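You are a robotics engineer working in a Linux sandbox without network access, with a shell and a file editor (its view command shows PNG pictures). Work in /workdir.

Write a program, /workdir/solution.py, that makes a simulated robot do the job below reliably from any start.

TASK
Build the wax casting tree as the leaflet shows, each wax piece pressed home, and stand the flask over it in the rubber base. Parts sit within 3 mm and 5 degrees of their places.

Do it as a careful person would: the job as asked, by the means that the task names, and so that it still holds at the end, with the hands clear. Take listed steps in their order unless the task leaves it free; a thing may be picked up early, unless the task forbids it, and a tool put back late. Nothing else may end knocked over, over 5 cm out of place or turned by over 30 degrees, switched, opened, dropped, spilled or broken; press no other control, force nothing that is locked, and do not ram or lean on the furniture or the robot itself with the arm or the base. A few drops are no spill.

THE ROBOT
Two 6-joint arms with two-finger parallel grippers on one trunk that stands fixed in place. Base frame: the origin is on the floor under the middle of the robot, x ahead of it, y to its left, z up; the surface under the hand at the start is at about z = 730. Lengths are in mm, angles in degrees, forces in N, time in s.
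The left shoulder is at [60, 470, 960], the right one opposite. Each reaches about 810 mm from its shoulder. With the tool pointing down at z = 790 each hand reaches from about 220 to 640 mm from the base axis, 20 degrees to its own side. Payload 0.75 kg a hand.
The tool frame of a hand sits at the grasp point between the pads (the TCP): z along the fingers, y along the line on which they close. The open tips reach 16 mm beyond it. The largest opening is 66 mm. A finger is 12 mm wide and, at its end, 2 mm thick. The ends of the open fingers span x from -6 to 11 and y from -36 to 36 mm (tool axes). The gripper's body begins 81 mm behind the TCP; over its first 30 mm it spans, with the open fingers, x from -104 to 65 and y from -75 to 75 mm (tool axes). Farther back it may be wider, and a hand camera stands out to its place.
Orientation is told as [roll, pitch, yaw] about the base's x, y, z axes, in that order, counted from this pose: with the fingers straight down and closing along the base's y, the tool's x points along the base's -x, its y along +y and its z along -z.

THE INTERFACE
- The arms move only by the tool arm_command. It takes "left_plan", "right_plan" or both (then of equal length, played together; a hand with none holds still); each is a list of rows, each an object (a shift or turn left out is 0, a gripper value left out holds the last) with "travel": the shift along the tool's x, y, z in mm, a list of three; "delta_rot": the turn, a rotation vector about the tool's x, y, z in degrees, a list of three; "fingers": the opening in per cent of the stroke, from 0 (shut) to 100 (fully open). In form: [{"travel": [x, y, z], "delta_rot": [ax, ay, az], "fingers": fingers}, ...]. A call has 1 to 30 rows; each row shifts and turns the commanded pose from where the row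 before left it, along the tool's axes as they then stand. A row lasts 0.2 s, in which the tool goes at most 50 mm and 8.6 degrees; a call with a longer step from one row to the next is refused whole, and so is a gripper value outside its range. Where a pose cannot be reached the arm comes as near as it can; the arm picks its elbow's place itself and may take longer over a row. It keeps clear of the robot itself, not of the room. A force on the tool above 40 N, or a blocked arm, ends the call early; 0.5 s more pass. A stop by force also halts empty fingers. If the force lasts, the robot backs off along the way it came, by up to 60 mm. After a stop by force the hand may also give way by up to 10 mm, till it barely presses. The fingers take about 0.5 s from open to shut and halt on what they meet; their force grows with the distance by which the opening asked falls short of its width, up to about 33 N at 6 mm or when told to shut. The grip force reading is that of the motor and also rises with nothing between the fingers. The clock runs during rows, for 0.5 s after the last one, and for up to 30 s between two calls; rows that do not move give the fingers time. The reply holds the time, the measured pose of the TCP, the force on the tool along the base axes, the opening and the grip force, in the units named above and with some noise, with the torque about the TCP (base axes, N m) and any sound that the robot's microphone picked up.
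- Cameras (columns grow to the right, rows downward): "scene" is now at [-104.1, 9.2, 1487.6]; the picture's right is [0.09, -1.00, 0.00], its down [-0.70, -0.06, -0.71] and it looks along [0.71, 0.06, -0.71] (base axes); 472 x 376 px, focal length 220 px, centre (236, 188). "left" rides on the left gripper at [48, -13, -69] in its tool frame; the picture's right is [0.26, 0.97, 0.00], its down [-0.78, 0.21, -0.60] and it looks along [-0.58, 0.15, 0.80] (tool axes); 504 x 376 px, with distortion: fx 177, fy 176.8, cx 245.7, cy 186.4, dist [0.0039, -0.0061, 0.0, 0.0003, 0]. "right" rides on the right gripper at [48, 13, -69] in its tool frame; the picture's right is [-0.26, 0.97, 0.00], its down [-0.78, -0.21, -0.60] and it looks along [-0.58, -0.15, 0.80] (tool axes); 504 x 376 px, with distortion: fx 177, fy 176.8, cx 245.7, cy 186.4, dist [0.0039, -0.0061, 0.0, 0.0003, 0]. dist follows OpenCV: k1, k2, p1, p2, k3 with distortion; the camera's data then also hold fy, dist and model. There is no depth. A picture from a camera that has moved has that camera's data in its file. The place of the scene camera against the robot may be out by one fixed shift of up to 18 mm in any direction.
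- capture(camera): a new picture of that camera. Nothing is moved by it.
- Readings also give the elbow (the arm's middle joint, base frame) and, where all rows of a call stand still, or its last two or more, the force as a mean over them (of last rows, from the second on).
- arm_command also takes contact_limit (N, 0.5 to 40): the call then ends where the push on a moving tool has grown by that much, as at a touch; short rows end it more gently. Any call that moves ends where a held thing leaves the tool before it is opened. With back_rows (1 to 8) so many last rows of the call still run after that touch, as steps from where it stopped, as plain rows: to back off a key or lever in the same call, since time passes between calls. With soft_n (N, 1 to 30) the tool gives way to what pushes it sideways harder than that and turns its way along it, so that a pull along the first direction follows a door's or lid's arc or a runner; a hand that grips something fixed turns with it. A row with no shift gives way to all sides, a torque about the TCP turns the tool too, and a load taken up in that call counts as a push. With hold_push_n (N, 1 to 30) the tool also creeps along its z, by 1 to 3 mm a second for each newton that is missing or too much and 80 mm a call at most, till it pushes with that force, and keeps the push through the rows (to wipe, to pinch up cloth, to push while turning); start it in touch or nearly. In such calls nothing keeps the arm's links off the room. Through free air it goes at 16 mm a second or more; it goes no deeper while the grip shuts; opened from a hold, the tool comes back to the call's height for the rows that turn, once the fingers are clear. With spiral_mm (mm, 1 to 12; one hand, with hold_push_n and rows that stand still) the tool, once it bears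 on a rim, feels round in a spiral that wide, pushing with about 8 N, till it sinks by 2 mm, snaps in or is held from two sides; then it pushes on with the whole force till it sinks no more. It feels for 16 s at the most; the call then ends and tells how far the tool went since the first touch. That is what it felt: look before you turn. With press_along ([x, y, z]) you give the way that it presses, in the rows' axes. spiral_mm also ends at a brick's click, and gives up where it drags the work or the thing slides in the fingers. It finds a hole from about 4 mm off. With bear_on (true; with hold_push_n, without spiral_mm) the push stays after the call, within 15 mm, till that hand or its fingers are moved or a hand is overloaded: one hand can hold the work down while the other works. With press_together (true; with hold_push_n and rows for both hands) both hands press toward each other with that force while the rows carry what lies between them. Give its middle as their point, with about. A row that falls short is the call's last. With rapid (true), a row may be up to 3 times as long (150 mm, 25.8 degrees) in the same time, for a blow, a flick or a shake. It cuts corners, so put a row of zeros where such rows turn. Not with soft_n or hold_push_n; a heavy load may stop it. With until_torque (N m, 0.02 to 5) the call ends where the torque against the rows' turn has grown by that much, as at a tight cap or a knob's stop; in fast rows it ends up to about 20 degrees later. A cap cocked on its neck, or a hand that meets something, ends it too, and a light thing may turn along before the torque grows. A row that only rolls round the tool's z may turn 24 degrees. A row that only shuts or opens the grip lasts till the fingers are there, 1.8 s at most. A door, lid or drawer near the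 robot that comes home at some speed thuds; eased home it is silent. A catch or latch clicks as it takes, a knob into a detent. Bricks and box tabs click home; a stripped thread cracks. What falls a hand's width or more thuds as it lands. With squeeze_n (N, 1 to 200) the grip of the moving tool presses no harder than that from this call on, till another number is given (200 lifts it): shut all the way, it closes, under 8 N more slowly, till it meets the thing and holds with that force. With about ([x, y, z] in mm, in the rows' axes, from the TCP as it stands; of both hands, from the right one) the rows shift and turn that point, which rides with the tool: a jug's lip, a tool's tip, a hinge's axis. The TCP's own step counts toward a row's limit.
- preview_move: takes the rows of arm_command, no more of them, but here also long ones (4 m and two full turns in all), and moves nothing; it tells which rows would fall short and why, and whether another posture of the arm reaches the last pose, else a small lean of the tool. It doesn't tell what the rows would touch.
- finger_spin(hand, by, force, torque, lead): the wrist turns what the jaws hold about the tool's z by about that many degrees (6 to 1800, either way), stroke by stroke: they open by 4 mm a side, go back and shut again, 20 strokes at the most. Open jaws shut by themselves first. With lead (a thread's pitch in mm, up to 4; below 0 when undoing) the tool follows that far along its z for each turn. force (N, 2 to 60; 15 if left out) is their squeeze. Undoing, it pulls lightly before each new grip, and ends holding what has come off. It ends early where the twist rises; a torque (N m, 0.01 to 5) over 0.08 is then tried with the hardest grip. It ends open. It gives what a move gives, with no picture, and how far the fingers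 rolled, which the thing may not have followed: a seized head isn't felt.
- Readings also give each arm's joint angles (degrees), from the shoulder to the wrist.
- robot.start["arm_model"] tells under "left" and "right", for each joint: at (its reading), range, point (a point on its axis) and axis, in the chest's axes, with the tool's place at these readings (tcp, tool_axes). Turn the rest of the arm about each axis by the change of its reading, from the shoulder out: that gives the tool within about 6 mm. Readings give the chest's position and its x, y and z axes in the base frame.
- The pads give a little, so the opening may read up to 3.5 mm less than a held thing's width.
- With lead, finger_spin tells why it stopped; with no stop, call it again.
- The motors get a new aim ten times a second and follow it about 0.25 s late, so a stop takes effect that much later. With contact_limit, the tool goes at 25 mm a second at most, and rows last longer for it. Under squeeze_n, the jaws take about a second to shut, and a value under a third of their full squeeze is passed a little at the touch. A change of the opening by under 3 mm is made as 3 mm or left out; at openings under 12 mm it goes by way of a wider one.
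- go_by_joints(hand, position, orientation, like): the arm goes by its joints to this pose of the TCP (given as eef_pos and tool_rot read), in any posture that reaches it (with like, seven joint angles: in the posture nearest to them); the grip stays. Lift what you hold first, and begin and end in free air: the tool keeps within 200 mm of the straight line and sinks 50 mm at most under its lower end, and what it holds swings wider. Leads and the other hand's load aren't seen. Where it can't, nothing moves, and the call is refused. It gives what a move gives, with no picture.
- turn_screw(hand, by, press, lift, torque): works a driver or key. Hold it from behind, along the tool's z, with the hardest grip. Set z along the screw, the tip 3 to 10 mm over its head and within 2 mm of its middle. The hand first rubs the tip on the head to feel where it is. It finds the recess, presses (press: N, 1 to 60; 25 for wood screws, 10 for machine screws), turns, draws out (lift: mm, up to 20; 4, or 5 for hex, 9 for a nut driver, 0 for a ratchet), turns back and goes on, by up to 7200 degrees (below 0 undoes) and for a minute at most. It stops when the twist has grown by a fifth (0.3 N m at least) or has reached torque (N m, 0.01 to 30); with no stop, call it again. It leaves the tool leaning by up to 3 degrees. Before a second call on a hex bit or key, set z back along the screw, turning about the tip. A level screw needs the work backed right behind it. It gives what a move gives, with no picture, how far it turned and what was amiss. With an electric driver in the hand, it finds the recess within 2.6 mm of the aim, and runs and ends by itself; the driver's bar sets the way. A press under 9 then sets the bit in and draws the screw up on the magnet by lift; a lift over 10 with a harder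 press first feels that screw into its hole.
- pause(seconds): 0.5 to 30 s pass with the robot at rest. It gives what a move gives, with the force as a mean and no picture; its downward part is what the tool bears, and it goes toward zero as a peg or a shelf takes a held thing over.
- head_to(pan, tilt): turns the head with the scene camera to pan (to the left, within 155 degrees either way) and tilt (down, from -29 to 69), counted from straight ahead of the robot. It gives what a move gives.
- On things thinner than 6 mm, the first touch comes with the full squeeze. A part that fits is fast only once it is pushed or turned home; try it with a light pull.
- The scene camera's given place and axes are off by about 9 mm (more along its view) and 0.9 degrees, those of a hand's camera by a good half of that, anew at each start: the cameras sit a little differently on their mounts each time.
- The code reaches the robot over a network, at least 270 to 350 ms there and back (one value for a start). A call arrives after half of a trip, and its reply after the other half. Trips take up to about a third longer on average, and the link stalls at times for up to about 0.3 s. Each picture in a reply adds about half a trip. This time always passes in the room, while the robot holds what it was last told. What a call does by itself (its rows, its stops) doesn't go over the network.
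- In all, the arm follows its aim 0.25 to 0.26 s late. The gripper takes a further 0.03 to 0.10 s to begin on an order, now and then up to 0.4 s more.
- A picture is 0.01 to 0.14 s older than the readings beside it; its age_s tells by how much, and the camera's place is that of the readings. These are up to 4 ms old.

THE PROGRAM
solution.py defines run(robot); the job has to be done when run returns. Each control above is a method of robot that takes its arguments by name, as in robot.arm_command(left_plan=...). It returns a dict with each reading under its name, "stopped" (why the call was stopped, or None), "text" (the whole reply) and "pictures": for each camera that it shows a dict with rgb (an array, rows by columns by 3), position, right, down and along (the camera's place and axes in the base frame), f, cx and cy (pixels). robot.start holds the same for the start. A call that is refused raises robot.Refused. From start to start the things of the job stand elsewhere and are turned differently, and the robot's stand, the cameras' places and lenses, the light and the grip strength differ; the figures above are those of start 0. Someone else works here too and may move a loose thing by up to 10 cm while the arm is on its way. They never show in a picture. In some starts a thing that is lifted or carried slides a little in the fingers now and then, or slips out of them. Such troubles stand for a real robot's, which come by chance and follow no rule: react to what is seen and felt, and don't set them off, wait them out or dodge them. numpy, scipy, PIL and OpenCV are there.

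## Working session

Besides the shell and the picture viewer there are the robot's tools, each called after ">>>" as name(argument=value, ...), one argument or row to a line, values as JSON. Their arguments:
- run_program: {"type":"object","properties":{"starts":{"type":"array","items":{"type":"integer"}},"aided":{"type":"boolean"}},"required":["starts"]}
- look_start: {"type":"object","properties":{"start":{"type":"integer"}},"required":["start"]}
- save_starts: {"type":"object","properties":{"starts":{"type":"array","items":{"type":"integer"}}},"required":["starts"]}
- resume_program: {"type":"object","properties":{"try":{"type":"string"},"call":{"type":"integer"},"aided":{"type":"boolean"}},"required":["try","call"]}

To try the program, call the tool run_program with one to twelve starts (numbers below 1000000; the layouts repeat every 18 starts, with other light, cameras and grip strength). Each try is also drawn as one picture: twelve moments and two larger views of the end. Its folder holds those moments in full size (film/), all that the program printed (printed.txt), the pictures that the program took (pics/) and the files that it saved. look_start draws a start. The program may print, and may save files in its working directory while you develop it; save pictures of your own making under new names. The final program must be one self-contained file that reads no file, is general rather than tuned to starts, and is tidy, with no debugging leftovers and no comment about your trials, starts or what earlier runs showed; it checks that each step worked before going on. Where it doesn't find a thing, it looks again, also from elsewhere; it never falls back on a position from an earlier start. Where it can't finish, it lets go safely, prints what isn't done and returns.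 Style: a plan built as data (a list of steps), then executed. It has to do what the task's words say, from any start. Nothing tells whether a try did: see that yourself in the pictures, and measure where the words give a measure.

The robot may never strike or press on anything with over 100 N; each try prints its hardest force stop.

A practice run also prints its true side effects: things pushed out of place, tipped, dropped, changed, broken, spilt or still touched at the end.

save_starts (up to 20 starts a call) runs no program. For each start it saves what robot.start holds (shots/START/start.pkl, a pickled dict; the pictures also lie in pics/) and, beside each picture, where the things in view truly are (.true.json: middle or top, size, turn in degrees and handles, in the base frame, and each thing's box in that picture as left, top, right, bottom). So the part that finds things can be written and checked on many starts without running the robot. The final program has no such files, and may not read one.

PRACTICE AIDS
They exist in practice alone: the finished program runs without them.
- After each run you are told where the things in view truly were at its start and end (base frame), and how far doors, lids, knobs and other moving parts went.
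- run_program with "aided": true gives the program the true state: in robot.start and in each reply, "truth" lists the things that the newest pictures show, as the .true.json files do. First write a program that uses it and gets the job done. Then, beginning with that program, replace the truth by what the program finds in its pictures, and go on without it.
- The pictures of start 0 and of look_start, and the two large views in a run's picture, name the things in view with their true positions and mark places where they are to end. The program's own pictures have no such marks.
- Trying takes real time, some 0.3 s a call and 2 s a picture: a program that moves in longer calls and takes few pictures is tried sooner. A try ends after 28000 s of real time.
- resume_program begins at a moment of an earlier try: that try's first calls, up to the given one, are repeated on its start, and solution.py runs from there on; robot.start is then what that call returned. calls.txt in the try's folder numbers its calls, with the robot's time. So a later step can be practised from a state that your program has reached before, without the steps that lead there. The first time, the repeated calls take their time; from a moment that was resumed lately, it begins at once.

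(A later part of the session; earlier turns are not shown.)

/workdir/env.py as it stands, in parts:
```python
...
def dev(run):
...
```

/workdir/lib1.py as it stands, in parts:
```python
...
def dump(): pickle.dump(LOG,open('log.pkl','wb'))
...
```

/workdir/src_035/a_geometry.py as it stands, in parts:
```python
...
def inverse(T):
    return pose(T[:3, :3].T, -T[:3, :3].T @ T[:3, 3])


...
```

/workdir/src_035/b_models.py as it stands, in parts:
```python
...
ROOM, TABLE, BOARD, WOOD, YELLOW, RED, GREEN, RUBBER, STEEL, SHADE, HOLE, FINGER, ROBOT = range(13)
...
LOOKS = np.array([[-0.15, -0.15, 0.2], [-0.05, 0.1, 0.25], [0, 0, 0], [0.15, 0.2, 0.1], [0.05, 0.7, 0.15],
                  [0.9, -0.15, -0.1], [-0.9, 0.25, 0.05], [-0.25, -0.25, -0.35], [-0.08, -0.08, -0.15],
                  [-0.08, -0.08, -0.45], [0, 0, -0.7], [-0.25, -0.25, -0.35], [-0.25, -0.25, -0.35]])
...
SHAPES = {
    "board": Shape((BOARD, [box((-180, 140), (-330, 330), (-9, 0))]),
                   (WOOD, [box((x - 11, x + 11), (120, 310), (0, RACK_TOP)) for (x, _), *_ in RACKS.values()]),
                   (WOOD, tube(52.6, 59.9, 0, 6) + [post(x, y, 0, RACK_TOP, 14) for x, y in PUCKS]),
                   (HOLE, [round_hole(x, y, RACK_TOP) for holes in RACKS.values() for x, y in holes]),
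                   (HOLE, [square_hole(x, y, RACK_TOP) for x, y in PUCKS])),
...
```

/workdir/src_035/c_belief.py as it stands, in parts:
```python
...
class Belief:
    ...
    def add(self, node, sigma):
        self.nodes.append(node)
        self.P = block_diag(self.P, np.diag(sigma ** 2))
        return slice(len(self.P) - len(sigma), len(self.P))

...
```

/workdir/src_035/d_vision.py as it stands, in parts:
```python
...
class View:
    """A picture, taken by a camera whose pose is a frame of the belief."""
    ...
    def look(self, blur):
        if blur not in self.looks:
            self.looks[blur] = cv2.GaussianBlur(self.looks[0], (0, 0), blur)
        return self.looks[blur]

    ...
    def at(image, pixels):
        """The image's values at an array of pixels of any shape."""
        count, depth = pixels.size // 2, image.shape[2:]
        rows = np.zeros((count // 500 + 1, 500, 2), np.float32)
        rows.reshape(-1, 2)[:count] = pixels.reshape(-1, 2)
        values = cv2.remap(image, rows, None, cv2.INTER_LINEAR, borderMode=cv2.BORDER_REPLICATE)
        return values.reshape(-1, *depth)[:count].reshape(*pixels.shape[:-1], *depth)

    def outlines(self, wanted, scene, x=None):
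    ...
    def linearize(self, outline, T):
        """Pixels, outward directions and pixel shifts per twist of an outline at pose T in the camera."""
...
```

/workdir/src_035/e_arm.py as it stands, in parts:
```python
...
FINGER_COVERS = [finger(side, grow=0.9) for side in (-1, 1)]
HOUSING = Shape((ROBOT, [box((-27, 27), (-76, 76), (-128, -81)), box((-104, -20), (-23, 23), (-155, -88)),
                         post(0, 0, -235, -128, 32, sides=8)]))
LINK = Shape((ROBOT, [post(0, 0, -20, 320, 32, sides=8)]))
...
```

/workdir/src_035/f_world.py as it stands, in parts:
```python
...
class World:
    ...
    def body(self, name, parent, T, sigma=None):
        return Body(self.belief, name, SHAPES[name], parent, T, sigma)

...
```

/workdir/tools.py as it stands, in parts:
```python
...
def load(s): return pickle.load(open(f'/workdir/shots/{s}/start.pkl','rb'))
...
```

View /workdir/v/a.png

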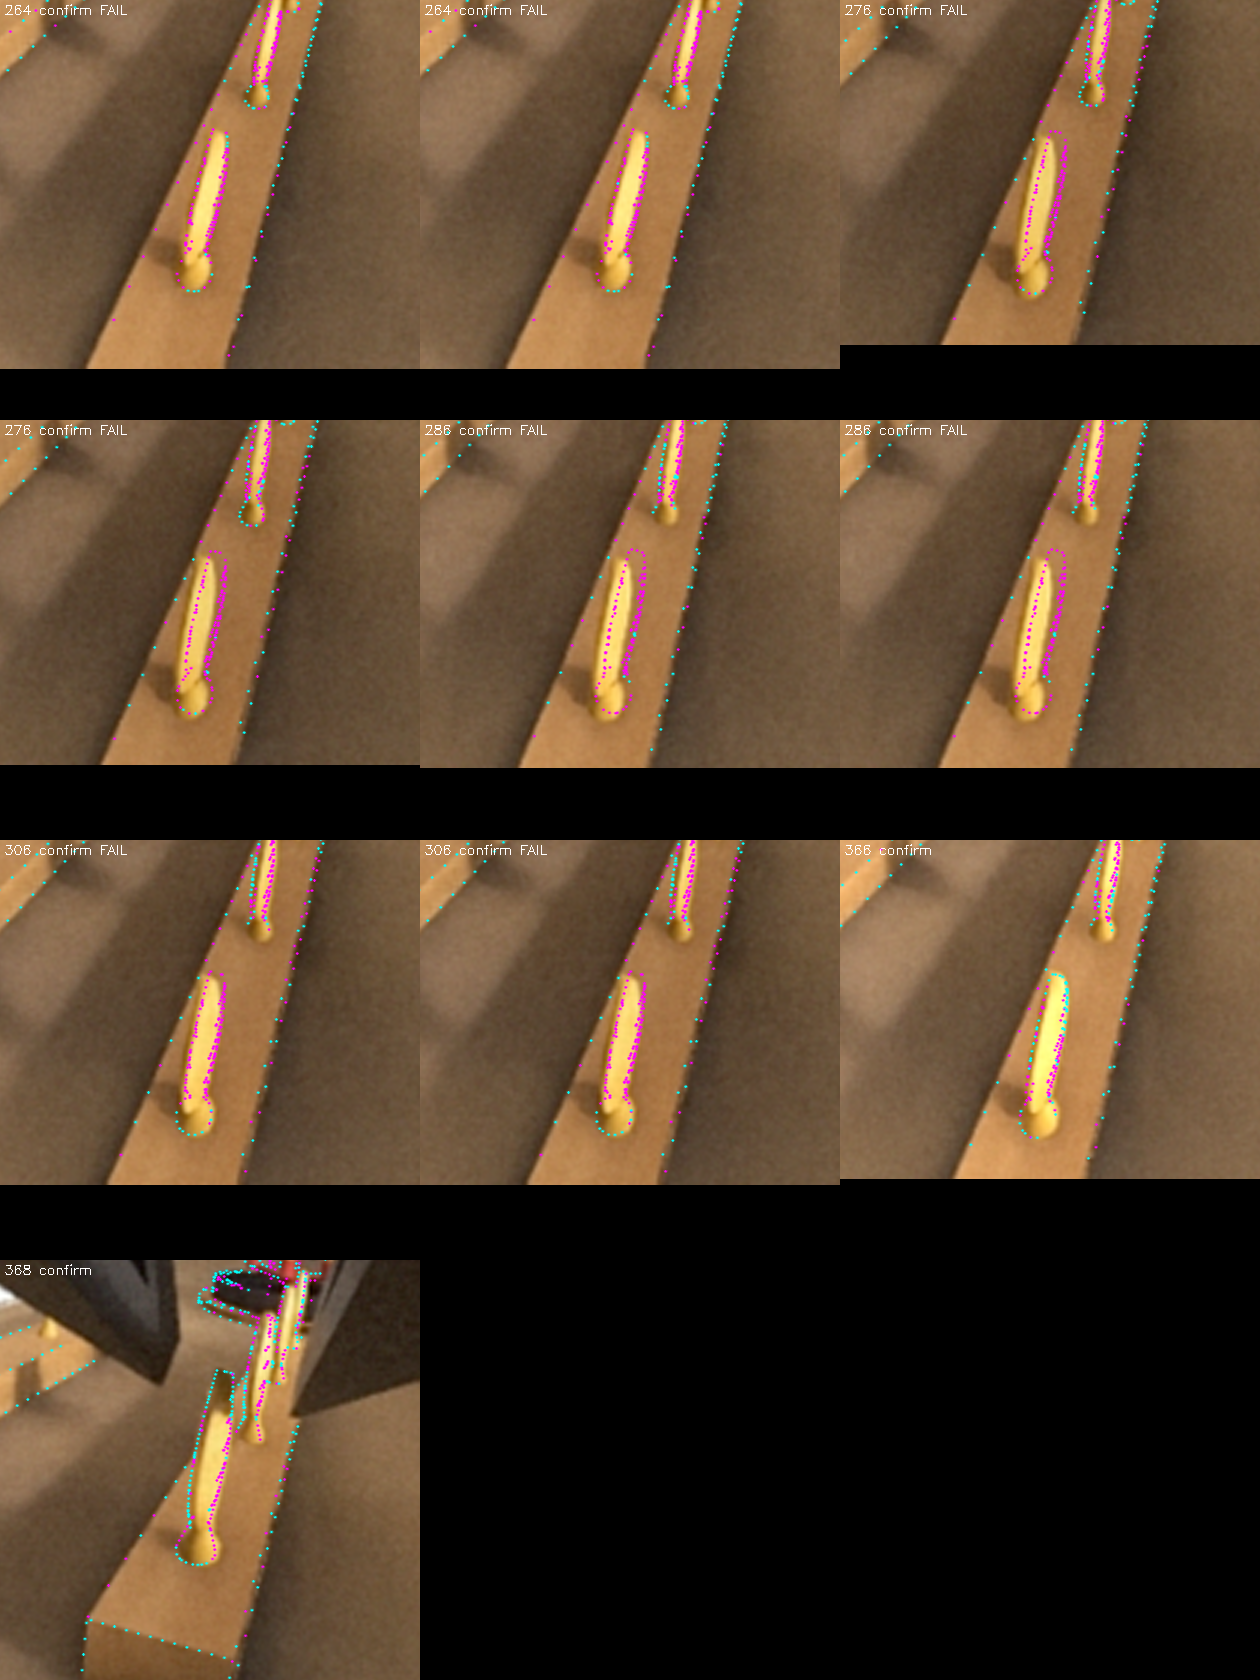

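```bash
cd /workdir; cat replay.py dev.py xt.py; cat xk.py | cut -c1-200; cat ed.py
```

```text
from env import *
import cProfile,pstats
class Done(BaseException): pass
class Replay:
    class Refused(Exception): pass
    def __init__(s,run,upto): s.log=dev(run)['log'];s.start=s.log[0][2];s.i=0;s.upto=upto
    def __getattr__(s,n):
        def f(**k):
            s.i+=1
            if s.i>=min(s.upto,len(s.log)) or s.log[s.i][0]!=n: print('stop at',s.i,n);raise Done
            return s.log[s.i][2]
        return f
if __name__=='__main__':
    r=Replay(sys.argv[1],int(sys.argv[2]));p=cProfile.Profile();p.enable()
    try: run(r)
    except Done: pass
    p.disable();pstats.Stats(p).sort_stats('cumtime').print_stats(28)

# ---- development wrapper (never part of the final program)
import pickle as _pk, traceback as _tb, time as _tm
np.set_printoptions(suppress=True,precision=2,linewidth=160)
DEV={'log':[],'fits':[],'note':''}
class _Tap:
    def __init__(s,r): s._r=r;s.start=r.start;s.Refused=r.Refused;DEV['log'].append(('start',{},r.start))
    def __getattr__(s,n):
        def f(**k):
            o=getattr(s._r,n)(**k);DEV['log'].append((n,k,o));DEV['t']=o.get('time_s',DEV.get('t',0))
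            if o.get('truth'): DEV['truth']=o['truth']
            if n=='arm_command':
                ex=[l for l in o['text'].split('\n') if l and not l.startswith(('left_','right_','time','chest','head','right joints allow','left joints allow','stops so'))]
                if ex or o['stopped']: print('  ! call',len(DEV['log'])-1,o['stopped'],ex)
            return o
        return f
_fit=View.fit
def _fit2(s,wanted,scene,rng,needed=()):
    t=_tm.process_time();ok=_fit(s,wanted,scene,rng,needed);t=_tm.process_time()-t
    pts=[]
    for o in s.outlines(wanted,scene):
        P,m,_=s.linearize(o,inverse(s.camera.world())@o.body.world());e,w=s.edges(P,m,o.contrast,1.5);pts.append((o.body.name,P.astype(np.float32),(w*(np.abs(e)<1)).astype(np.float16)))
    call=max([i for i,l in enumerate(DEV['log']) if any(p['rgb'] is s.rgb for p in l[2].get('pictures',{}).values())],default=-1)
    DEV['fits'].append(dict(call=call,rgb=s.rgb,ok=ok,pts=pts,note=DEV['note'],t=t,sur=getattr(s,'surprise',0),cam=s.camera.world(),sup=[(b.name,round(float(b.support),2),int(b.samples)) for b in wanted if b.samples],poses=[(b.name,b.world()) for b in scene]))
    return ok
View.fit=_fit2
_run=run
def run(robot):
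    try: _run(_Tap(robot))
    except Exception: print(_tb.format_exc()[-1500:])
    rgb=[];ids={}
    class P(_pk.Pickler):
        def persistent_id(s,o):
            if isinstance(o,np.ndarray) and o.dtype==np.uint8 and o.ndim==3:
                if id(o) not in ids: ids[id(o)]=len(rgb);rgb.append(o)
                return ids[id(o)]
    with open('dev.pkl','wb') as f: P(f).dump({k:DEV[k] for k in ('log','fits')})
    for i in range(0,len(rgb),60): np.savez('rgb_%d.npz'%(i//60),*rgb[i:i+60])
# tracing (development only)
RESUME=None
START=int(os.getcwd().split('start')[-1].split('_')[0]) if 'start' in os.getcwd() else -1
FLASK_ONLY=()
def _plan(o,W):
    p=o(W)
    if START in FLASK_ONLY: p=p[:2]+p[-2:]
    DEV['plan']=p;DEV['W']=W
    return [(w,(lambda W,*a,i=i,f=f:_step(i,f,W,*a)),a) for i,(w,f,a) in enumerate(p)]
def _step(i,f,W,*a):
    DEV['step']=i;log('=== step',i,DEV['plan'][i][0],'cpu %.0f'%_tm.process_time())
    if 0<i<4 or i>7: stash(W)
    return f(W,*a)
hook('make_plan',_plan)
def _pick(o,W,m):
    g=m.grip;log('PICK',m.arm.name,m.body.name,'at',carry(inverse(W.board.world()),m.body.position).round(1),'tilt %.0f askew %d'%(angle_between(-g.hold[:3,2],EZ),g.askew),'to',m.seat.T[:3,3],'relay' if m.seat.parent is W.board else '','EDGE' if g.width>15 else '','LOW' if g.low else '','cpu %.0f'%_tm.process_time())
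    DEV['m']=m;o(W,m);log(' held: gap %.1f slip'%m.arm.gap,_slip(m.arm),'F',m.arm.force.round(0))
def _slip(arm):
    b=arm.held;g=arm.move.grip;x=untwist(inverse(inverse(g.hold)@g.frame)@b.T@g.frame);x[3:]/=DEG;return x.round(1)
hook('pick',_pick)
def _shut(o,arm,body,grip):
    x=untwist(inverse(body.world()@grip.take)@arm.tool.world());x[3:]/=DEG
    try: o(arm,body,grip)
    finally: log(' shut: off',x.round(1),'gap %.1f'%arm.gap,'F',arm.force.round(0))
hook('shut_on',_shut)
def _at(arm):
    m=DEV['m'];return rel(m.body,m.seat.world()@spin(m.turn))
def _study(o,W,arm,eyes,*a):
    DEV['note']='study';n=len(DEV['fits'])
    try: o(W,arm,eyes,*a)
    finally:
        b=DEV['m'].body;log('  study',''.join(str(int(f['ok'])) for f in DEV['fits'][n:]),'sup %.2f/%d f%.2f'%(b.support,b.samples,b.footing),'at',_at(arm),'sd',b.doubt(DEV['m'].seat.parent)[:3].round(2),'slip',_slip(arm) if arm.held else '')
hook('study',_study)
def _obs(o,W,arm,seat):
    ok=o(W,arm,seat);log('  observer',ok,carry(inverse(seat.world()),W.other(arm).camera.position).round(0),'own',carry(inverse(seat.world()),arm.camera.position).round(0));return ok
hook('post_observer',_obs)
def _tr(arm):
    if arm.held:
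        m=DEV['m'];u=unit((m.seat.world()[:3,3]-arm.kinematics.shoulder)*[1,1,0]);d=m.body.position-m.seat.world()[:3,3]
        DEV.setdefault('tr',[]).append('(%.1f %.1f|%.1f|%.0f)'%(d@u,d@np.cross(EZ,u),_at(arm)[2],arm.force[2]))
def _flush(): t=' '.join(DEV.get('tr',[]));DEV['tr']=[];return t
def _nudge(o,arm,*a): o(arm,*a);_tr(arm)
hook('nudge',_nudge,Arm)
def _press(o,arm,g,p,f,sway=0): o(arm,g,p,f,sway);DEV.setdefault('tr',[]).append('%d%s:'%(f,'~' if sway else ''));_tr(arm)
hook('press',_press,Arm)
def _lower(o,W,m,*a):
    r=None
    try: r=o(W,m,*a);return r
    finally: log('  lower',r,_flush())
hook('lower',_lower)
def _dip(o,W,m,e):
    _tr(m.arm);DEV['dip']=True
    try: return o(W,m,e)
    finally: DEV['dip']=False;log('  dip',_flush())
hook('hook_in',_dip)
def _slide(o,arm,*a,**k):
    o(arm,*a,**k)
    if DEV.get('dip'): _tr(arm);DEV['tr'].append('%.1f°'%np.hypot(*_at(arm)[3:5]))
hook('slide',_slide,Arm)
def _enter(o,m):
    r=None
    try: r=o(m);return r
    finally: log('  enter',r,_flush(),DEV['W'].sounds)
hook('enter',_enter)
def _push(o,W,m):
    try: o(W,m)
    finally: log('  push',_flush(),W.sounds)
hook('press_home',_push)
def _release(o,W,m):
    try: o(W,m)
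    finally: log(' released',m.body.name,'at',rel(m.body,m.seat.world()),'sup %.2f/%d'%(m.body.support,m.body.samples),'base',rel(W.base,W.board.world()))
    stash(W)
hook('release',_release)
def _inspect(o,W,b,place):
    DEV['note']='inspect';r=o(W,b,place);log(' inspect',b.name,np.round(place),r,rel(b,W.board.world()),'world',b.middle.round(1),'sup %.2f/%d'%(b.support,b.samples));return r
hook('inspect',_inspect)
def _confirm(o,W,arm,b):
    DEV['note']='confirm';T=b.world()
    try: o(W,arm,b)
    finally: log('  confirm',b.name,'sup %.2f/%d'%(b.support,b.samples),'moved',rel(b,T))
hook('confirm',_confirm)
def _init(o,s,*a): o(s,*a);log('  TROUBLE',a[0] if a else '')
Trouble.__init__=lambda s,*a:_init(Exception.__init__,s,*a)
_job=run
def run(robot):
    if not RESUME: return _job(robot)
    DEV['base']=int(RESUME.split('_')[-1][:-4]);W,DEV['plan'],first=unstash(robot,RESUME);DEV['W']=W
    for i,(w,f,a) in list(enumerate(DEV['plan']))[first:]:
        _step(i,f,W,*a)
# shared experiment helpers (development only)
import os, pickle, types
def log(*a):
    with open('trace.txt','a') as f: print('[%d %.0fs]'%(ncall(),DEV.get('t',0)),*a,file=f)
def ncall(): return len(DEV['log'])-1+DEV.get('base',0)
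def rel(a,T):
    x=untwist(inverse(T)@a.world());x[3:]/=DEG;return x.round(1)
def _named():
    g=globals();d={'class:'+k:v for k,v in g.items() if isinstance(v,(type,types.FunctionType)) and v.__module__==World.__module__}
    d.update({'shape:'+k:v for k,v in SHAPES.items()});d.update({'f%d'%i:v for i,v in enumerate(FINGERS+FINGER_COVERS+[HOUSING,LINK])});d['PARKED']=PARKED;return d
def stash(W):
    ids={id(v):k for k,v in _named().items()};ids[id(W.robot)]='robot'
    class P(pickle.Pickler):
        def persistent_id(s,o): return ids.get(id(o))
    with open('st_%d.pkl'%ncall(),'wb') as f: P(f).dump((W,DEV['plan'],DEV['step']))
    log('STASH')
def unstash(robot,path):
    d={**_named(),'robot':robot}
    class U(pickle.Unpickler):
        def persistent_load(s,k): return d[k]
    return U(open(path,'rb')).load()
def hook(name,f,owner=None):
    if owner: o=getattr(owner,name);setattr(owner,name,lambda *a,**k:f(o,*a,**k))
    else: o=globals()[name];globals()[name]=lambda *a,**k:f(o,*a,**k)
def sub(f,a,b):
    import glob
    f=glob.glob('/workdir/src/'+f+'*')[0] if len(f)==1 else f
    s=open(f).read();assert s.count(a)==1,(f,a[:60],s.count(a));open(f,'w').write(s.replace(a,b))
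def redef(f,name,new):
    "replace a top-level def/class (or method 'Class.meth') by new text"
    import glob,ast
    f=glob.glob('/workdir/src/'+f+'*')[0];s=open(f).read();body=ast.parse(s).body
    for part in name.split('.'):
        node=[n for n in body if getattr(n,'name',None)==part][0];body=node.body
    L=s.split('\n');a=min([node.lineno]+[d.lineno for d in node.decorator_list])-1;b=node.end_lineno
    if new: L[a:b]=new.strip('\n').split('\n')
    else:
        while b<len(L) and not L[b]: b+=1
        L[a:b]=[]
    open(f,'w').write('\n'.join(L))
```

```bash
cd /workdir; cat src/e_arm.py
```

```text
# ---------------------------------------------------------------------------------------- arms

JOINTS = [0, 1, 3, 4, 5, 6]
TOOL_DOWN = np.diag([-1.0, 1.0, -1.0])
FULL_GAP = 66.0
JOINT_ERRORS = np.array([1.3, 0.7, 0.8, 3, 2, 3, 0.4, 0.4, 0.4, 0.3]) * DEG
STOPS = np.array([180, 69.5, 180, 180, 180, 180])


def picture_pose(picture):
    axes = np.c_[picture["right"], picture["down"], picture["along"]]
    return pose(Rotation.from_matrix(axes).as_matrix(), picture["position"])


def within_limits(q):
    return ((q > [-100, -60, 21, -150, 12, -168]) & (q < [100, 67, 150, 150, 120, 168])).all(-1)


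class Kinematics:
    """A six-joint arm with a spherical wrist, as the robot's own model describes it."""

    def __init__(self, model, chest):
        self.at, self.range = np.array(model["at"])[JOINTS], np.array(model["range"])[JOINTS]
        self.points, self.axes = np.array(model["point"])[JOINTS] + chest, unit(np.array(model["axis"])[JOINTS])
        self.tool = pose(Rotation.from_matrix(np.array(model["tool_axes"]).T).as_matrix(), model["tcp"] + chest)
        self.tool, self.points, self.axes = self.chain(np.zeros(6))
        self.at = np.zeros(6)
        self.shoulder, elbow, wrist = self.points[[1, 2, 4]]
        self.upper, self.fore = elbow - self.shoulder, wrist - elbow
        self.wrist = carry(inverse(self.tool), wrist)
        self.signs = np.sign([self.axes[0, 2], self.axes[3] @ self.fore, self.axes[5] @ self.fore])

    def chain(self, q):
        """The tool's pose and each joint's point and axis."""
        T, points, axes = np.eye(4), [], []
        for point, axis, angle in zip(self.points, self.axes, (q - self.at) * DEG):
            points.append(carry(T, point))
            axes.append(T[:3, :3] @ axis)
            R = turn(axis * angle)
            T = T @ pose(R, point - R @ point)
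        return T @ self.tool, np.array(points), np.array(axes)

    def forward(self, q):
        return self.chain(q)[0]

    def solve(self, poses):
        """Joint angles, elbow up and wrist bent down, for tool poses; NaN where out of reach."""
        poses = np.reshape(poses, (-1, 4, 4))
        x, y, z = (poses[:, :3, :3] @ self.wrist + poses[:, :3, 3] - self.shoulder).T
        a, b, far = np.linalg.norm(self.upper), np.linalg.norm(self.fore), np.sqrt(x * x + y * y + z * z)
        rise, azimuth = np.arctan2(z, np.hypot(x, y)), np.arctan2(y, x)
        upper = rise + np.arccos(np.clip((a * a + far * far - b * b) / (2 * a * far), -1, 1))
        fore = rise - np.arccos(np.clip((b * b + far * far - a * a) / (2 * b * far), -1, 1))
        shoulder = np.arctan2(self.upper[2], self.upper[0]) - upper
        pitch = np.arctan2(self.fore[2], self.fore[0]) - fore
        forearm = Rotation.from_euler("ZY", np.c_[azimuth, pitch])
        wrist = forearm.inv() * Rotation.from_matrix(poses[:, :3, :3] @ self.tool[:3, :3].T)
        roll, bend, spin_ = wrist.as_euler("ZYZ").T
        q = np.c_[azimuth * self.signs[0], shoulder, pitch - shoulder,
                  roll * self.signs[1], bend, spin_ * self.signs[2]] / DEG
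        q[far > a + b - 1] = np.nan
        return q

    def polish(self, q, T, rounds=2):
        """Newton steps that bring joint angles onto a tool pose."""
        for _ in range(rounds):
            now, points, axes = self.chain(q)
            J = np.vstack([np.cross(axes, now[:3, 3] - points).T, 200 * axes.T])
            error = np.r_[T[:3, 3] - now[:3, 3], 200 * Rotation.from_matrix(T[:3, :3] @ now[:3, :3].T).as_rotvec()]
            q = q + J.T @ np.linalg.solve(J @ J.T + 25 * np.eye(6), error) / DEG
        return q


class Joints:
    """The end of an arm's chain: the joint readings, their offsets and their flex under gravity."""

    def __init__(self, belief, kinematics):
        self.belief, self.kinematics = belief, kinematics
        self.q, self.errors = np.zeros(6), np.zeros(10)
        self.slot = belief.add(self, JOINT_ERRORS)
        self.cache = None, None

    def absorb(self, x):
        self.errors = self.errors + x / DEG

    def effects(self, q):
        """The change of each joint angle for each error."""
        upper, fore = np.sin(q[1] * DEG), np.sin((q[1] + q[2]) * DEG)
        ahead, (roll, bend) = np.cos((q[1] + q[2]) * DEG), q[3:5] * DEG
        hand = fore * np.cos(bend) + ahead * np.sin(bend) * np.cos(roll)
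        loads = [(0.6 * upper + 0.4 * fore + 0.1 * hand), 0.8 * fore + 0.2 * hand,
                 -fore * np.sin(bend) * np.sin(roll), fore * np.cos(bend) * np.cos(roll) + ahead * np.sin(bend)]
        return np.c_[np.eye(6), np.eye(6)[:, 1:5] * loads]

    def offset(self, q):
        return self.effects(q) @ self.errors

    def chain(self, x=None):
        q = self.q + self.effects(self.q) @ (self.errors if x is None else self.errors + x[self.slot] / DEG)
        if not np.array_equal(q, self.cache[0]):
            self.cache = q, self.kinematics.chain(q)
        return self.cache[1]

    def world(self, x=None):
        return self.chain(x)[0]

    def jacobian(self):
        _, points, axes = self.chain()
        J = np.zeros((6, len(self.belief.P)))
        J[:, self.slot] = np.vstack([np.cross(points, axes).T, axes.T]) @ self.effects(self.q)
        return J


# Each joint is a spring (N m a degree) between its aim and its angle. Within a band of lag (degrees)
# friction holds it and it only creeps (time constant in s); the readings show a share of that friction.
STIFFNESS = np.array([3.5, 3.75, 7.3, 1.1, 2.4, 0.9])
BAND = np.array([[-0.125, -1.5, -0.39, -0.19, -0.2, -0.18], [0.125, 0.89, 0.31, 0.19, 0.2, 0.18]])
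CREEP = np.array([10, 50, 10, 12, 12, 12])
FRICTION_SHOWN = 0.57
NUDGES = np.array(list(itertools.product(range(-3, 4), repeat=3)))
WANDER = spread(0.5, 0.15)
FINGERS = [finger(side) for side in (-1, 1)]
FINGER_COVERS = [finger(side, grow=0.9) for side in (-1, 1)]
HOUSING = Shape((ROBOT, [box((-27, 27), (-76, 76), (-128, -81)), box((-104, -20), (-23, 23), (-155, -88)),
                         post(0, 0, -235, -128, 32, sides=8)]))
LINK = Shape((ROBOT, [post(0, 0, -20, 320, 32, sides=8)]))


def finger_balls(shape):
    """Balls (x, y, z, radius) that trace the surface of a finger."""
    balls = []
    for part in shape.parts:
        low, high = part.reshape(2, 4, 3)
        for share in np.linspace(0, 1, 10 if part[:, 2].max() > 0 else 2, endpoint=False):
            corners = low + share * (high - low)
            balls += [[*(a + b) / 2, 0] for a, b in itertools.combinations_with_replacement(corners, 2)]
    return np.unique(np.round(balls, 2), axis=0)


FINGER_BALLS = [finger_balls(shape) for shape in FINGERS]
HOUSING_BALLS = np.array([[x, y, z, 14] for x in (-14, 14) for y in range(-64, 65, 16) for z in (-94, -115)]
                         + [[x, y, z, 15] for x in (-91, -68, -40) for y in (-10, 10) for z in (-103, -124, -142)]
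                         + [[0, 0, z, 36] for z in (-150, -175, -200)], float)


class Arm:
    """One arm with its gripper and camera."""

    def __init__(self, world, name):
        self.world, self.name, self.belief = world, name, world.belief
        start, belief = world.robot.start, world.belief
        self.kinematics = Kinematics(start["arm_model"][name], np.array(start["chest position"]))
        self.joints = Joints(belief, self.kinematics)
        self.tool = Frame(belief, self.joints, np.eye(4), WANDER)
        self.fingers = [Body(belief, "finger", shape, self.tool, np.eye(4)) for shape in FINGERS]
        self.covers = [Body(belief, "finger", shape, self.tool, np.eye(4)) for shape in FINGER_COVERS]
        self.links = [Body(belief, "link", LINK, None, np.eye(4)) for _ in range(2)]
        self.housing = Body(belief, "housing", HOUSING, self.tool, np.eye(4))
        self.parts = self.covers + [self.housing] + self.links
        self.move, self.weight, self.droop = None, 0, np.zeros(6)
        self.read(start)
        self.mount = inverse(self.kinematics.forward(self.q)) @ picture_pose(start["pictures"][name])
        self.camera = Frame(belief, self.tool, self.mount, spread((3, 3, 8), 0.5))
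        self.command = self.q.copy()
        View(start["pictures"][name], self.camera).fit(self.fingers, self.fingers, world.rng)

    @property
    def q(self):
        return self.joints.q

    @property
    def held(self):
        return self.move and self.move.body

    def read(self, reply):
        R = Rotation.from_euler("xyz", reply[self.name + "_tool_rot"], degrees=True).as_matrix() @ TOOL_DOWN
        angles = np.array(reply[self.name + "_joint angles"])[JOINTS]
        self.moved_to(self.kinematics.polish(angles, pose(R, reply[self.name + "_eef_pos"])))
        self.gap = reply[self.name + "_finger_gap"]
        self.force = np.array(reply.get(self.name + "_mean force", reply[self.name + "_force"]))
        _, points, axes = self.joints.chain()
        torques = np.cross(axes, points[4] - points) @ self.force / 1000 + axes @ reply[self.name + "_torque"]
        self.lag = -(torques / STIFFNESS + self.droop) / FRICTION_SHOWN
        for side, plain, cover in zip((-1, 1), self.fingers, self.covers):
            plain.T = cover.T = shift(y=side * self.gap / 2)

    def moved_to(self, q):
        """Takes new joint readings; what was learnt of the local error fades with the distance."""
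        kept, slot, P = np.exp(-np.linalg.norm(q - self.q) / 60), self.tool.slot, self.belief.P
        P[slot, :] *= kept
        P[:, slot] *= kept
        self.tool.loosen(WANDER * np.sqrt(1 - kept ** 2))
        self.tool.T, self.joints.q = twist(kept * untwist(self.tool.T)), q
        _, points, axes = self.joints.chain()
        for link, a, b in zip(self.links, points[[1, 2]], points[[2, 4]]):
            link.T = pose(np.c_[np.cross(axes[1], unit(b - a)), axes[1], unit(b - a)], a)

    def view(self):
        picture = self.world.ask("capture", camera=self.name)["pictures"][self.name]
        self.moved_to(self.kinematics.polish(self.q, picture_pose(picture) @ inverse(self.mount)))
        return View(picture, self.camera)

    def pose_at(self, q):
        return self.kinematics.forward(q + self.joints.offset(q)) @ self.tool.T

    def angles_for(self, poses):
        """The joint readings at which the tool truly stands at these poses; NaN where it cannot."""
        q = self.kinematics.solve(poses @ inverse(self.tool.T)) - self.joints.offset(self.q)
        q[~within_limits(q)] = np.nan
        return q

    def exact(self, T):
        q = self.kinematics.solve(T @ inverse(self.tool.T))[0]
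        if np.isnan(q).any():
            raise Trouble(f"the {self.name} arm cannot reach")
        q = self.kinematics.polish(q, T @ inverse(self.tool.T))
        return q - self.joints.offset(q - self.joints.offset(q))

    def balls(self, q, gap, load=()):
        """Points and radii that cover the arm and the balls of its load."""
        T, points, _ = self.kinematics.chain(q + self.joints.offset(q))
        x, y, z = self.camera.T[:3, 3]
        local = np.vstack([FINGER_BALLS[0] - [0, gap / 2, 0, 0], FINGER_BALLS[1] + [0, gap / 2, 0, 0], HOUSING_BALLS,
                           [[self.mount[0, 3] + 6, self.mount[1, 3], self.mount[2, 3] - 7, 15], [x, y, z, 4]],
                           np.reshape(load, (-1, 4))])
        links = np.vstack([np.linspace(points[4], points[2], 8), np.linspace(points[2], points[1], 8)[1:5]])
        return (np.vstack([carry(T @ self.tool.T, local[:, :3]), links]),
                np.r_[local[:, 3], np.full(len(links), 38)])

    def droop_at(self, q):
        """How far ahead each joint has to be aimed to bear the weight of the held thing."""
        if not self.weight:
            return np.zeros(6)
        T, points, axes = self.kinematics.chain(q)
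        levers = np.cross(axes, carry(T @ self.held.T, self.held.shape.middle) - points)[:, 2]
        return self.weight * levers / 1000 / STIFFNESS

    def send(self, commands, gap=None):
        """Plays joint commands, a row for each; tells whether all of them ran."""
        rows, last = [], self.kinematics.forward(self.command + self.droop)
        for command in commands:
            self.droop = self.droop_at(command)
            goal = self.kinematics.forward(command + self.droop)
            step = untwist(inverse(last) @ goal)
            count = int(max(np.linalg.norm(step[:3]) / 49, np.linalg.norm(step[3:]) / DEG / 8.4)) + 1
            for left in range(count, 0, -1):
                step = untwist(inverse(last) @ goal) / left
                step[:3] = step[:3].round(1)
                rows.append({"travel": step[:3].tolist(), "delta_rot": (step[3:] / DEG).tolist()})
                last = last @ twist(step)
        if gap is not None:
            rows[0]["fingers"] = float(np.clip(100 * gap / FULL_GAP, 0, 100))
        self.command = np.array(commands[-1])
        return self.play(rows, last)

    def play(self, rows, goal):
        for first in range(0, len(rows), 30):
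            reply = self.world.ask("arm_command", **{self.name + "_plan": rows[first:first + 30]})
            if reply["stopped"] or "out of reach" in reply["text"]:
                self.command = self.q - self.droop
                return False
        self.command = self.kinematics.polish(self.command + self.droop, goal) - self.droop
        return True

    def follow(self, path, gap=None, relax=True):
        """Moves along a joint path, aiming ahead of each joint by as much as its friction needs."""
        aims, lag = [], np.clip(self.command - self.q, *BAND)
        for before, q in zip([self.q, *path], path):
            lag = np.clip(lag + (q - before) * 20, *BAND)
            aims.append(q + lag)
        lead = int(abs(aims[0][1] - path[0][1] - self.command[1] + self.q[1]) / 0.8)
        aims = list(np.linspace(self.command, aims[0], lead + 2)[1:]) + aims[1:]
        done = self.send(aims + [aims[-1]] + [path[-1] if relax else aims[-1]] * 3, gap)
        self.trim()
        return done

    def trim(self):
        """In free air and without a weight the force readings tell where the joints are really aimed."""
        if not self.weight and (np.abs(self.lag - np.clip(self.lag, *BAND)) < 0.4).all():
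            self.command += 0.4 * (self.q + self.lag - self.command)

    def levers(self, point):
        """The shift of a point of the hand for one degree of each joint."""
        _, points, axes = self.joints.chain()
        return np.cross(axes, point - points).T * DEG

    def per_mm(self, q):
        """The turn of each joint that shifts the tool by one mm along each axis."""
        T, points, axes = self.kinematics.chain(q)
        return np.linalg.inv(np.vstack([np.cross(axes, T[:3, 3] - points).T * DEG, axes.T]))[:, :3]

    def nudge(self, point, error, weights):
        """Shifts the aim so that slip and creep will carry a point of the hand by `error`.

        The aim is not turned, as the robot follows small turns only coarsely.
        """
        T, per_mm = self.joints.world(), self.per_mm(self.q)
        lag, best = (self.lag + self.command - self.q) / 2, np.zeros(3)
        band = np.minimum(BAND[0], lag), np.maximum(BAND[1], lag)
        for size in (3, 1, 0.3, 0.1):
            shifts = best + size * NUDGES
            lags = lag + shifts @ per_mm.T
            moves = lags - np.clip(lags, *band) * np.exp(-2 / CREEP)
            misses = (moves @ self.levers(point).T - error) * weights
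            best = shifts[((misses ** 2).sum(1) + 0.01 * (shifts ** 2).sum(1)).argmin()]
        travel = (best @ T[:3, :3]).round(1)
        goal = self.kinematics.forward(self.command + self.droop) @ shift(*travel)
        if not self.play([{"travel": travel.tolist()}, {}, {}], goal):
            raise Trouble(f"the {self.name} arm was stopped")

    def press(self, goal, point, force, sway=0):
        """Aims at a pose such that a point of the hand bears straight down, wiggling by sway (mm) to free it."""
        goal = self.exact(goal)
        torques = self.levers(point).T @ (-force * EZ) / DEG / 1000
        aim = goal + torques / STIFFNESS + np.clip((goal - self.q) * 5, *BAND)
        wiggle = np.vstack([circle(0.5 * sway, 5), circle(sway, 5)[1:]]) if sway else np.zeros((1, 2))
        aims = [aim + self.per_mm(aim)[:, :2] @ side for side in wiggle]
        self.send([np.minimum(q, STOPS) for q in [(self.command + aim) / 2, *aims, aim, aim]])

    def slacken(self):
        self.send(list(np.linspace(self.command, self.q, 4)[1:]) + [self.q] * 2)

    def grip(self, gap, rest=3):
        self.send([self.command] * rest, gap)

    def glide(self, a, b, speed=30):
        """A joint path from a to b that starts and ends gently; speed is in mm a row."""
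        step = untwist(inverse(self.kinematics.forward(a)) @ self.kinematics.forward(b))
        length = max(np.linalg.norm(step[:3]), 5.5 * np.linalg.norm(step[3:]) / DEG, 4.5 * np.abs(b - a).max())
        share = np.linspace(0, 1, int(1.3 * length / speed) + 3)[1:]
        return list(a + np.outer(share - 0.6 * np.sin(2 * np.pi * share) / (2 * np.pi), b - a))

    def slide(self, goal, step=5, relax=True):
        """Moves the tool along a straight line; step is in mm a row."""
        start = self.tool.world()
        way = untwist(inverse(start) @ goal)
        count = int(max(np.linalg.norm(way[:3]), 2 * np.linalg.norm(way[3:]) / DEG) / step) + 1
        if not self.follow([self.exact(between(start, goal, (i + 1) / count)) for i in range(count)], relax=relax):
            raise Trouble(f"the {self.name} arm was stopped")


def lean(azimuth, tilt, roll=0):
    """The tool pointing down, tilted towards an azimuth with its camera beneath, then rolled."""
    return spin(azimuth) @ spin(-tilt, EY) @ pose(TOOL_DOWN) @ spin(roll)
```

```bash
cd /workdir; export OMP_NUM_THREADS=1 OPENBLAS_NUM_THREADS=1; cat > t101.py <<'E'
# stats of look change across yellow / red / green edges, from recorded fits
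from env import *
class Fx:
    def __init__(s,name,T,shape=None): s.name=name;s.T=T;s.shape=shape
    def world(s,x=None): return s.T
def rebuild(D,f):
    pic=[p for p in D['log'][f['call']][2]['pictures'].values() if p['rgb'] is f['rgb']][0]
    v=View(pic,Fx('cam',f['cam']));sc=[];k=0
    for n,T in f['poses']:
        if n=='finger': sh=FINGER_COVERS[k%2];k+=1
        else: sh={'housing':HOUSING,'link':LINK}.get(n) or SHAPES[n]
        sc.append(Fx(n,T,sh))
    return v,sc
if __name__=='__main__':
  out=[]
  for run in sorted(glob.glob('runs/035_*')):
    D=dev(run.split('/')[1]);seen=set()
    for f in D['fits'][::-1]:
        if not f['ok'] or f['call']<20 or f['call'] in seen or f['rgb'].shape[1]<480: continue
        seen.add(f['call'])
        v,sc=rebuild(D,f)
        W=[b for b in sc if b.name in('leaf','ring','fan','red','green') and np.linalg.norm(b.T[:3,3]-f['cam'][:3,3])<200]
        if not W: continue
        for o in v.outlines(W,sc):
            P,m,_=v.linearize(o,inverse(f['cam'])@o.body.T)
            ch=v.at(v.look(0),P-1.3*m)-v.at(v.look(0),P+1.3*m)
            out.append((run[-2:],f['call'],o.body.name,o.contrast.astype(np.float32),ch.astype(np.float32)))
    print(run,len(out),flush=True)
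  pickle.dump(out,open('chg.pkl','wb'))
E
time python3 t101.py
```

```text
runs/035_start43 610
runs/035_start45 1179
runs/035_start56 1752
runs/035_start57 2327
runs/035_start59 2865
runs/035_start62 3436
runs/035_start64 3996
runs/035_start66 4554
runs/035_start68 5122
runs/035_start69 5601
runs/035_start70 6171
runs/035_start71 6765
real	1m1.186s
user	0m59.387s
sys	0m1.233s
```

```bash
cd /workdir; export OMP_NUM_THREADS=1 OPENBLAS_NUM_THREADS=1; cat > t102.py <<'E'
from env import *
O=pickle.load(open('chg.pkl','rb'))
N='ROOM TABLE BOARD WOOD YELLOW RED GREEN RUBBER STEEL SHADE HOLE FINGER ROBOT'.split()
run=np.concatenate([[int(o[0])]*len(o[3]) for o in O]);C=np.vstack([o[3] for o in O]);X=np.vstack([o[4] for o in O])
name=np.concatenate([[o[2]]*len(o[3]) for o in O])
def fitting(x,c): return np.clip((x@c)/max(c@c,.05)**.75/.2,0,1)
for a in (YELLOW,RED,GREEN):
  for b in range(12):
    c=LOOKS[a]-LOOKS[b];m=(np.abs(C-c).max(1)<1e-4)
    if m.sum()<1500 or a==b: continue
    x=X[m];print(N[a],N[b],m.sum(),'model',c,'mean',x.mean(0),'sd',x.std(0),'fit %.2f'%fitting(x,c).mean(),'by run',np.array([fitting(X[m&(run==r)],c).mean() for r in np.unique(run)]))
print()
for Y in ([.05,.7,.15],[.05,.7,.25],[0,.65,.3],[-.05,.6,.3],[0,.6,.35],[0,.55,.4],[-.05,.55,.3],[0,.5,.3]):
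  print(Y)
  for b in (BOARD,WOOD,TABLE,ROOM,RUBBER,STEEL,RED,GREEN):
    m=(np.abs(C-LOOKS[YELLOW]+LOOKS[b]).max(1)<1e-4);c=Y-LOOKS[b]
    if b==WOOD: print('  ',N[b],np.array([fitting(X[m&(run==r)],c).mean() for r in np.unique(run)]),'rev %.2f'%fitting(-X[m],c).mean())
    else: print('  ',N[b],'%.2f'%fitting(X[m],c).mean(),end='\n' if b in(BOARD,GREEN) else '')
E
python3 t102.py 2>&1 | grep -v Warn
```

```text
  x=X[m];print(N[a],N[b],m.sum(),'model',c,'mean',x.mean(0),'sd',x.std(0),'fit %.2f'%fitting(x,c).mean(),'by run',np.array([fitting(X[m&(run==r)],c).mean() for r in np.unique(run)]))
  ret = ret.dtype.type(ret / rcount)
YELLOW ROOM 81901 model [ 0.2   0.85 -0.05] mean [ 0.12  0.35 -0.05] sd [0.07 0.16 0.13] fit 0.94 by run [0.96 0.95 0.93 0.91 0.94 0.94 0.92 0.93 0.94 0.93 0.94 0.94]
YELLOW TABLE 4203 model [ 0.1  0.6 -0.1] mean [ 0.05  0.28 -0.04] sd [0.12 0.18 0.12] fit 0.83 by run [0.9  0.98 0.87 0.9  0.88 1.   0.61 0.95 0.92 0.78 0.83 0.73]
YELLOW BOARD 170271 model [0.05 0.7  0.15] mean [0.04 0.28 0.03] sd [0.05 0.13 0.09] fit 0.93 by run [0.93 0.96 0.84 0.94 0.95 0.97 0.85 0.95 0.94 0.96 0.97 0.97]
YELLOW WOOD 64320 model [-0.1   0.5   0.05] mean [-0.    0.22  0.01] sd [0.06 0.14 0.09] fit 0.90 by run [0.87 0.93 0.78 0.91 0.93 0.93 0.73 0.94 0.92 0.91 0.96 0.96]
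YELLOW RED 33509 model [-0.85  0.85  0.25] mean [-0.3   0.14  0.15] sd [0.21 0.17 0.1 ] fit 0.88 by run [0.88 0.91 0.86 0.91 0.91 0.86 0.88 0.88 0.87 0.89 0.89 0.86]
YELLOW GREEN 20056 model [0.95 0.45 0.1 ] mean [0.29 0.12 0.15] sd [0.15 0.15 0.11] fit 0.91 by run [0.89 0.93 0.88 0.91 0.93 0.94 0.91 0.9  0.92 0.92 0.94 0.91]
YELLOW RUBBER 37057 model [0.3  0.95 0.5 ] mean [-0.02  0.16  0.24] sd [0.1  0.16 0.13] fit 0.81 by run [0.77 0.86 0.72 0.79 0.81 0.86 0.75 0.82 0.78 0.87 0.88 0.87]
YELLOW STEEL 8979 model [0.13 0.78 0.3 ] mean [0.05 0.24 0.07] sd [0.05 0.12 0.13] fit 0.88 by run [0.94 0.97 0.78 0.99 0.64 0.86 0.73 0.88 0.86 1.   0.99 0.63]
YELLOW SHADE 7768 model [0.13 0.78 0.6 ] mean [0.01 0.11 0.04] sd [0.09 0.18 0.13] fit 0.53 by run [0.68 0.52 0.46 0.5  0.56 0.42 0.56 0.54 0.58 0.61 0.59 0.51]
YELLOW FINGER 37057 model [0.3  0.95 0.5 ] mean [-0.02  0.16  0.24] sd [0.1  0.16 0.13] fit 0.81 by run [0.77 0.86 0.72 0.79 0.81 0.86 0.75 0.82 0.78 0.87 0.88 0.87]
RED ROOM 9002 model [ 1.05  0.   -0.3 ] mean [ 0.4   0.05 -0.18] sd [0.18 0.08 0.14] fit 0.96 by run [0.97 0.98 0.95 0.95 0.95 0.96 0.97 0.94 0.95 0.98 0.96 0.96]
RED TABLE 2939 model [ 0.95 -0.25 -0.35] mean [ 0.43 -0.02 -0.11] sd [0.16 0.09 0.13] fit 0.96 by run [1.   0.98  nan 0.98 0.99 0.94 0.94 0.98 0.92 1.   0.89 0.97]
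RED BOARD 32352 model [ 0.9  -0.15 -0.1 ] mean [ 0.42 -0.01 -0.09] sd [0.16 0.1  0.1 ] fit 0.95 by run [0.98 0.97 0.95 0.94 0.94 0.95 0.96 0.92 0.95 0.97 0.96 0.97]
RED YELLOW 4822 model [ 0.85 -0.85 -0.25] mean [ 0.41 -0.33 -0.09] sd [0.19 0.17 0.1 ] fit 0.96 by run [0.96 0.97 0.98 0.97 0.96 0.95 0.94 0.97 0.95 0.94 0.99 0.97]
RED RUBBER 101625 model [1.15 0.1  0.25] mean [0.34 0.08 0.18] sd [0.23 0.11 0.12] fit 0.88 by run [0.87 0.91 0.85 0.88 0.89 0.9  0.85 0.89 0.88 0.83 0.9  0.88]
RED HOLE 1727 model [ 0.9  -0.15  0.6 ] mean [ 0.19  0.01 -0.01] sd [0.21 0.09 0.14] fit 0.65 by run [0.49 0.67 0.83 0.53 0.73 0.63 0.66 0.62 0.63 0.53 0.56 0.71]
RED FINGER 101625 model [1.15 0.1  0.25] mean [0.34 0.08 0.18] sd [0.23 0.11 0.12] fit 0.88 by run [0.87 0.91 0.85 0.88 0.89 0.9  0.85 0.89 0.88 0.83 0.9  0.88]
GREEN ROOM 27944 model [-0.75  0.4  -0.15] mean [-0.27  0.2  -0.19] sd [0.12 0.1  0.14] fit 0.97 by run [0.97 0.97 0.97 0.97 0.98 0.98 0.98 0.98 0.96 0.99 0.96 0.96]
GREEN TABLE 3836 model [-0.85  0.15 -0.2 ] mean [-0.37  0.12 -0.17] sd [0.12 0.11 0.13] fit 0.99 by run [0.99 0.96 1.   0.99 1.   0.99 0.99 1.   1.   1.   1.   0.71]
GREEN BOARD 69664 model [-0.9   0.25  0.05] mean [-0.38  0.15 -0.12] sd [0.13 0.09 0.1 ] fit 0.97 by run [0.97 0.98 0.98 0.96 0.99 0.97 0.98 0.97 0.98 0.97 0.96 0.96]
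GREEN WOOD 1819 model [-1.05  0.05 -0.05] mean [-0.33 -0.02 -0.07] sd [0.12 0.15 0.17] fit 0.96 by run [0.94 0.99 0.98 1.   1.   0.93 0.98 1.   0.99 0.96 0.94 0.93]
GREEN YELLOW 15272 model [-0.95 -0.45 -0.1 ] mean [-0.46 -0.1  -0.11] sd [0.14 0.13 0.08] fit 0.97 by run [0.96 0.98 0.96 0.98 0.98 0.98 0.98 0.98 0.98 0.97 0.97 0.97]
GREEN RED 2682 model [-1.8   0.4   0.15] mean [-0.75  0.08  0.04] sd [0.28 0.13 0.11] fit 0.98 by run [0.98 0.98 0.97 0.98 1.   0.99 0.98 0.99 0.99 0.99 0.97 0.99]
GREEN RUBBER 14835 model [-0.65  0.5   0.4 ] mean [-0.29  0.12  0.17] sd [0.17 0.13 0.13] fit 0.96 by run [0.98 0.96 0.96 0.97 0.98 0.96 0.96 0.96 0.97 0.94 0.94 0.96]
GREEN FINGER 14835 model [-0.65  0.5   0.4 ] mean [-0.29  0.12  0.17] sd [0.17 0.13 0.13] fit 0.96 by run [0.98 0.96 0.96 0.97 0.98 0.96 0.96 0.96 0.97 0.94 0.94 0.96]

[0.05, 0.7, 0.15]
   BOARD 0.93
   WOOD [0.87 0.93 0.78 0.91 0.93 0.93 0.73 0.94 0.92 0.91 0.96 0.96] rev 0.01
   TABLE 0.83   ROOM 0.94   RUBBER 0.81   STEEL 0.88   RED 0.88   GREEN 0.91
[0.05, 0.7, 0.25]
   BOARD 0.94
   WOOD [0.88 0.93 0.81 0.91 0.94 0.93 0.75 0.94 0.92 0.91 0.96 0.96] rev 0.01
   TABLE 0.84   ROOM 0.94   RUBBER 0.83   STEEL 0.87   RED 0.89   GREEN 0.92
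[0, 0.65, 0.3]
   BOARD 0.94
   WOOD [0.9  0.94 0.85 0.92 0.95 0.93 0.78 0.94 0.93 0.91 0.96 0.96] rev 0.01
   TABLE 0.85   ROOM 0.94   RUBBER 0.86   STEEL 0.86   RED 0.89   GREEN 0.93
[-0.05, 0.6, 0.3]
   BOARD 0.94
   WOOD [0.9  0.93 0.87 0.92 0.95 0.93 0.8  0.94 0.93 0.91 0.96 0.95] rev 0.00
   TABLE 0.86   ROOM 0.94   RUBBER 0.87   STEEL 0.86   RED 0.89   GREEN 0.94
[0, 0.6, 0.35]
   BOARD 0.94
   WOOD [0.9  0.93 0.87 0.91 0.95 0.92 0.8  0.93 0.93 0.9  0.95 0.95] rev 0.00
   TABLE 0.85   ROOM 0.94   RUBBER 0.87   STEEL 0.86   RED 0.89   GREEN 0.94
[0, 0.55, 0.4]
   BOARD 0.94
   WOOD [0.9  0.91 0.87 0.89 0.94 0.9  0.8  0.91 0.92 0.87 0.93 0.92] rev 0.00
   TABLE 0.85   ROOM 0.94   RUBBER 0.88   STEEL 0.85   RED 0.90   GREEN 0.94
[-0.05, 0.55, 0.3]
   BOARD 0.94
   WOOD [0.91 0.93 0.89 0.92 0.95 0.93 0.82 0.94 0.94 0.91 0.96 0.95] rev 0.00
   TABLE 0.86   ROOM 0.94   RUBBER 0.88   STEEL 0.86   RED 0.89   GREEN 0.94
[0, 0.5, 0.3]
   BOARD 0.95
   WOOD [0.92 0.94 0.9  0.93 0.96 0.93 0.83 0.95 0.94 0.91 0.96 0.95] rev 0.00
   TABLE 0.86   ROOM 0.94   RUBBER 0.88   STEEL 0.86   RED 0.90   GREEN 0.93
```

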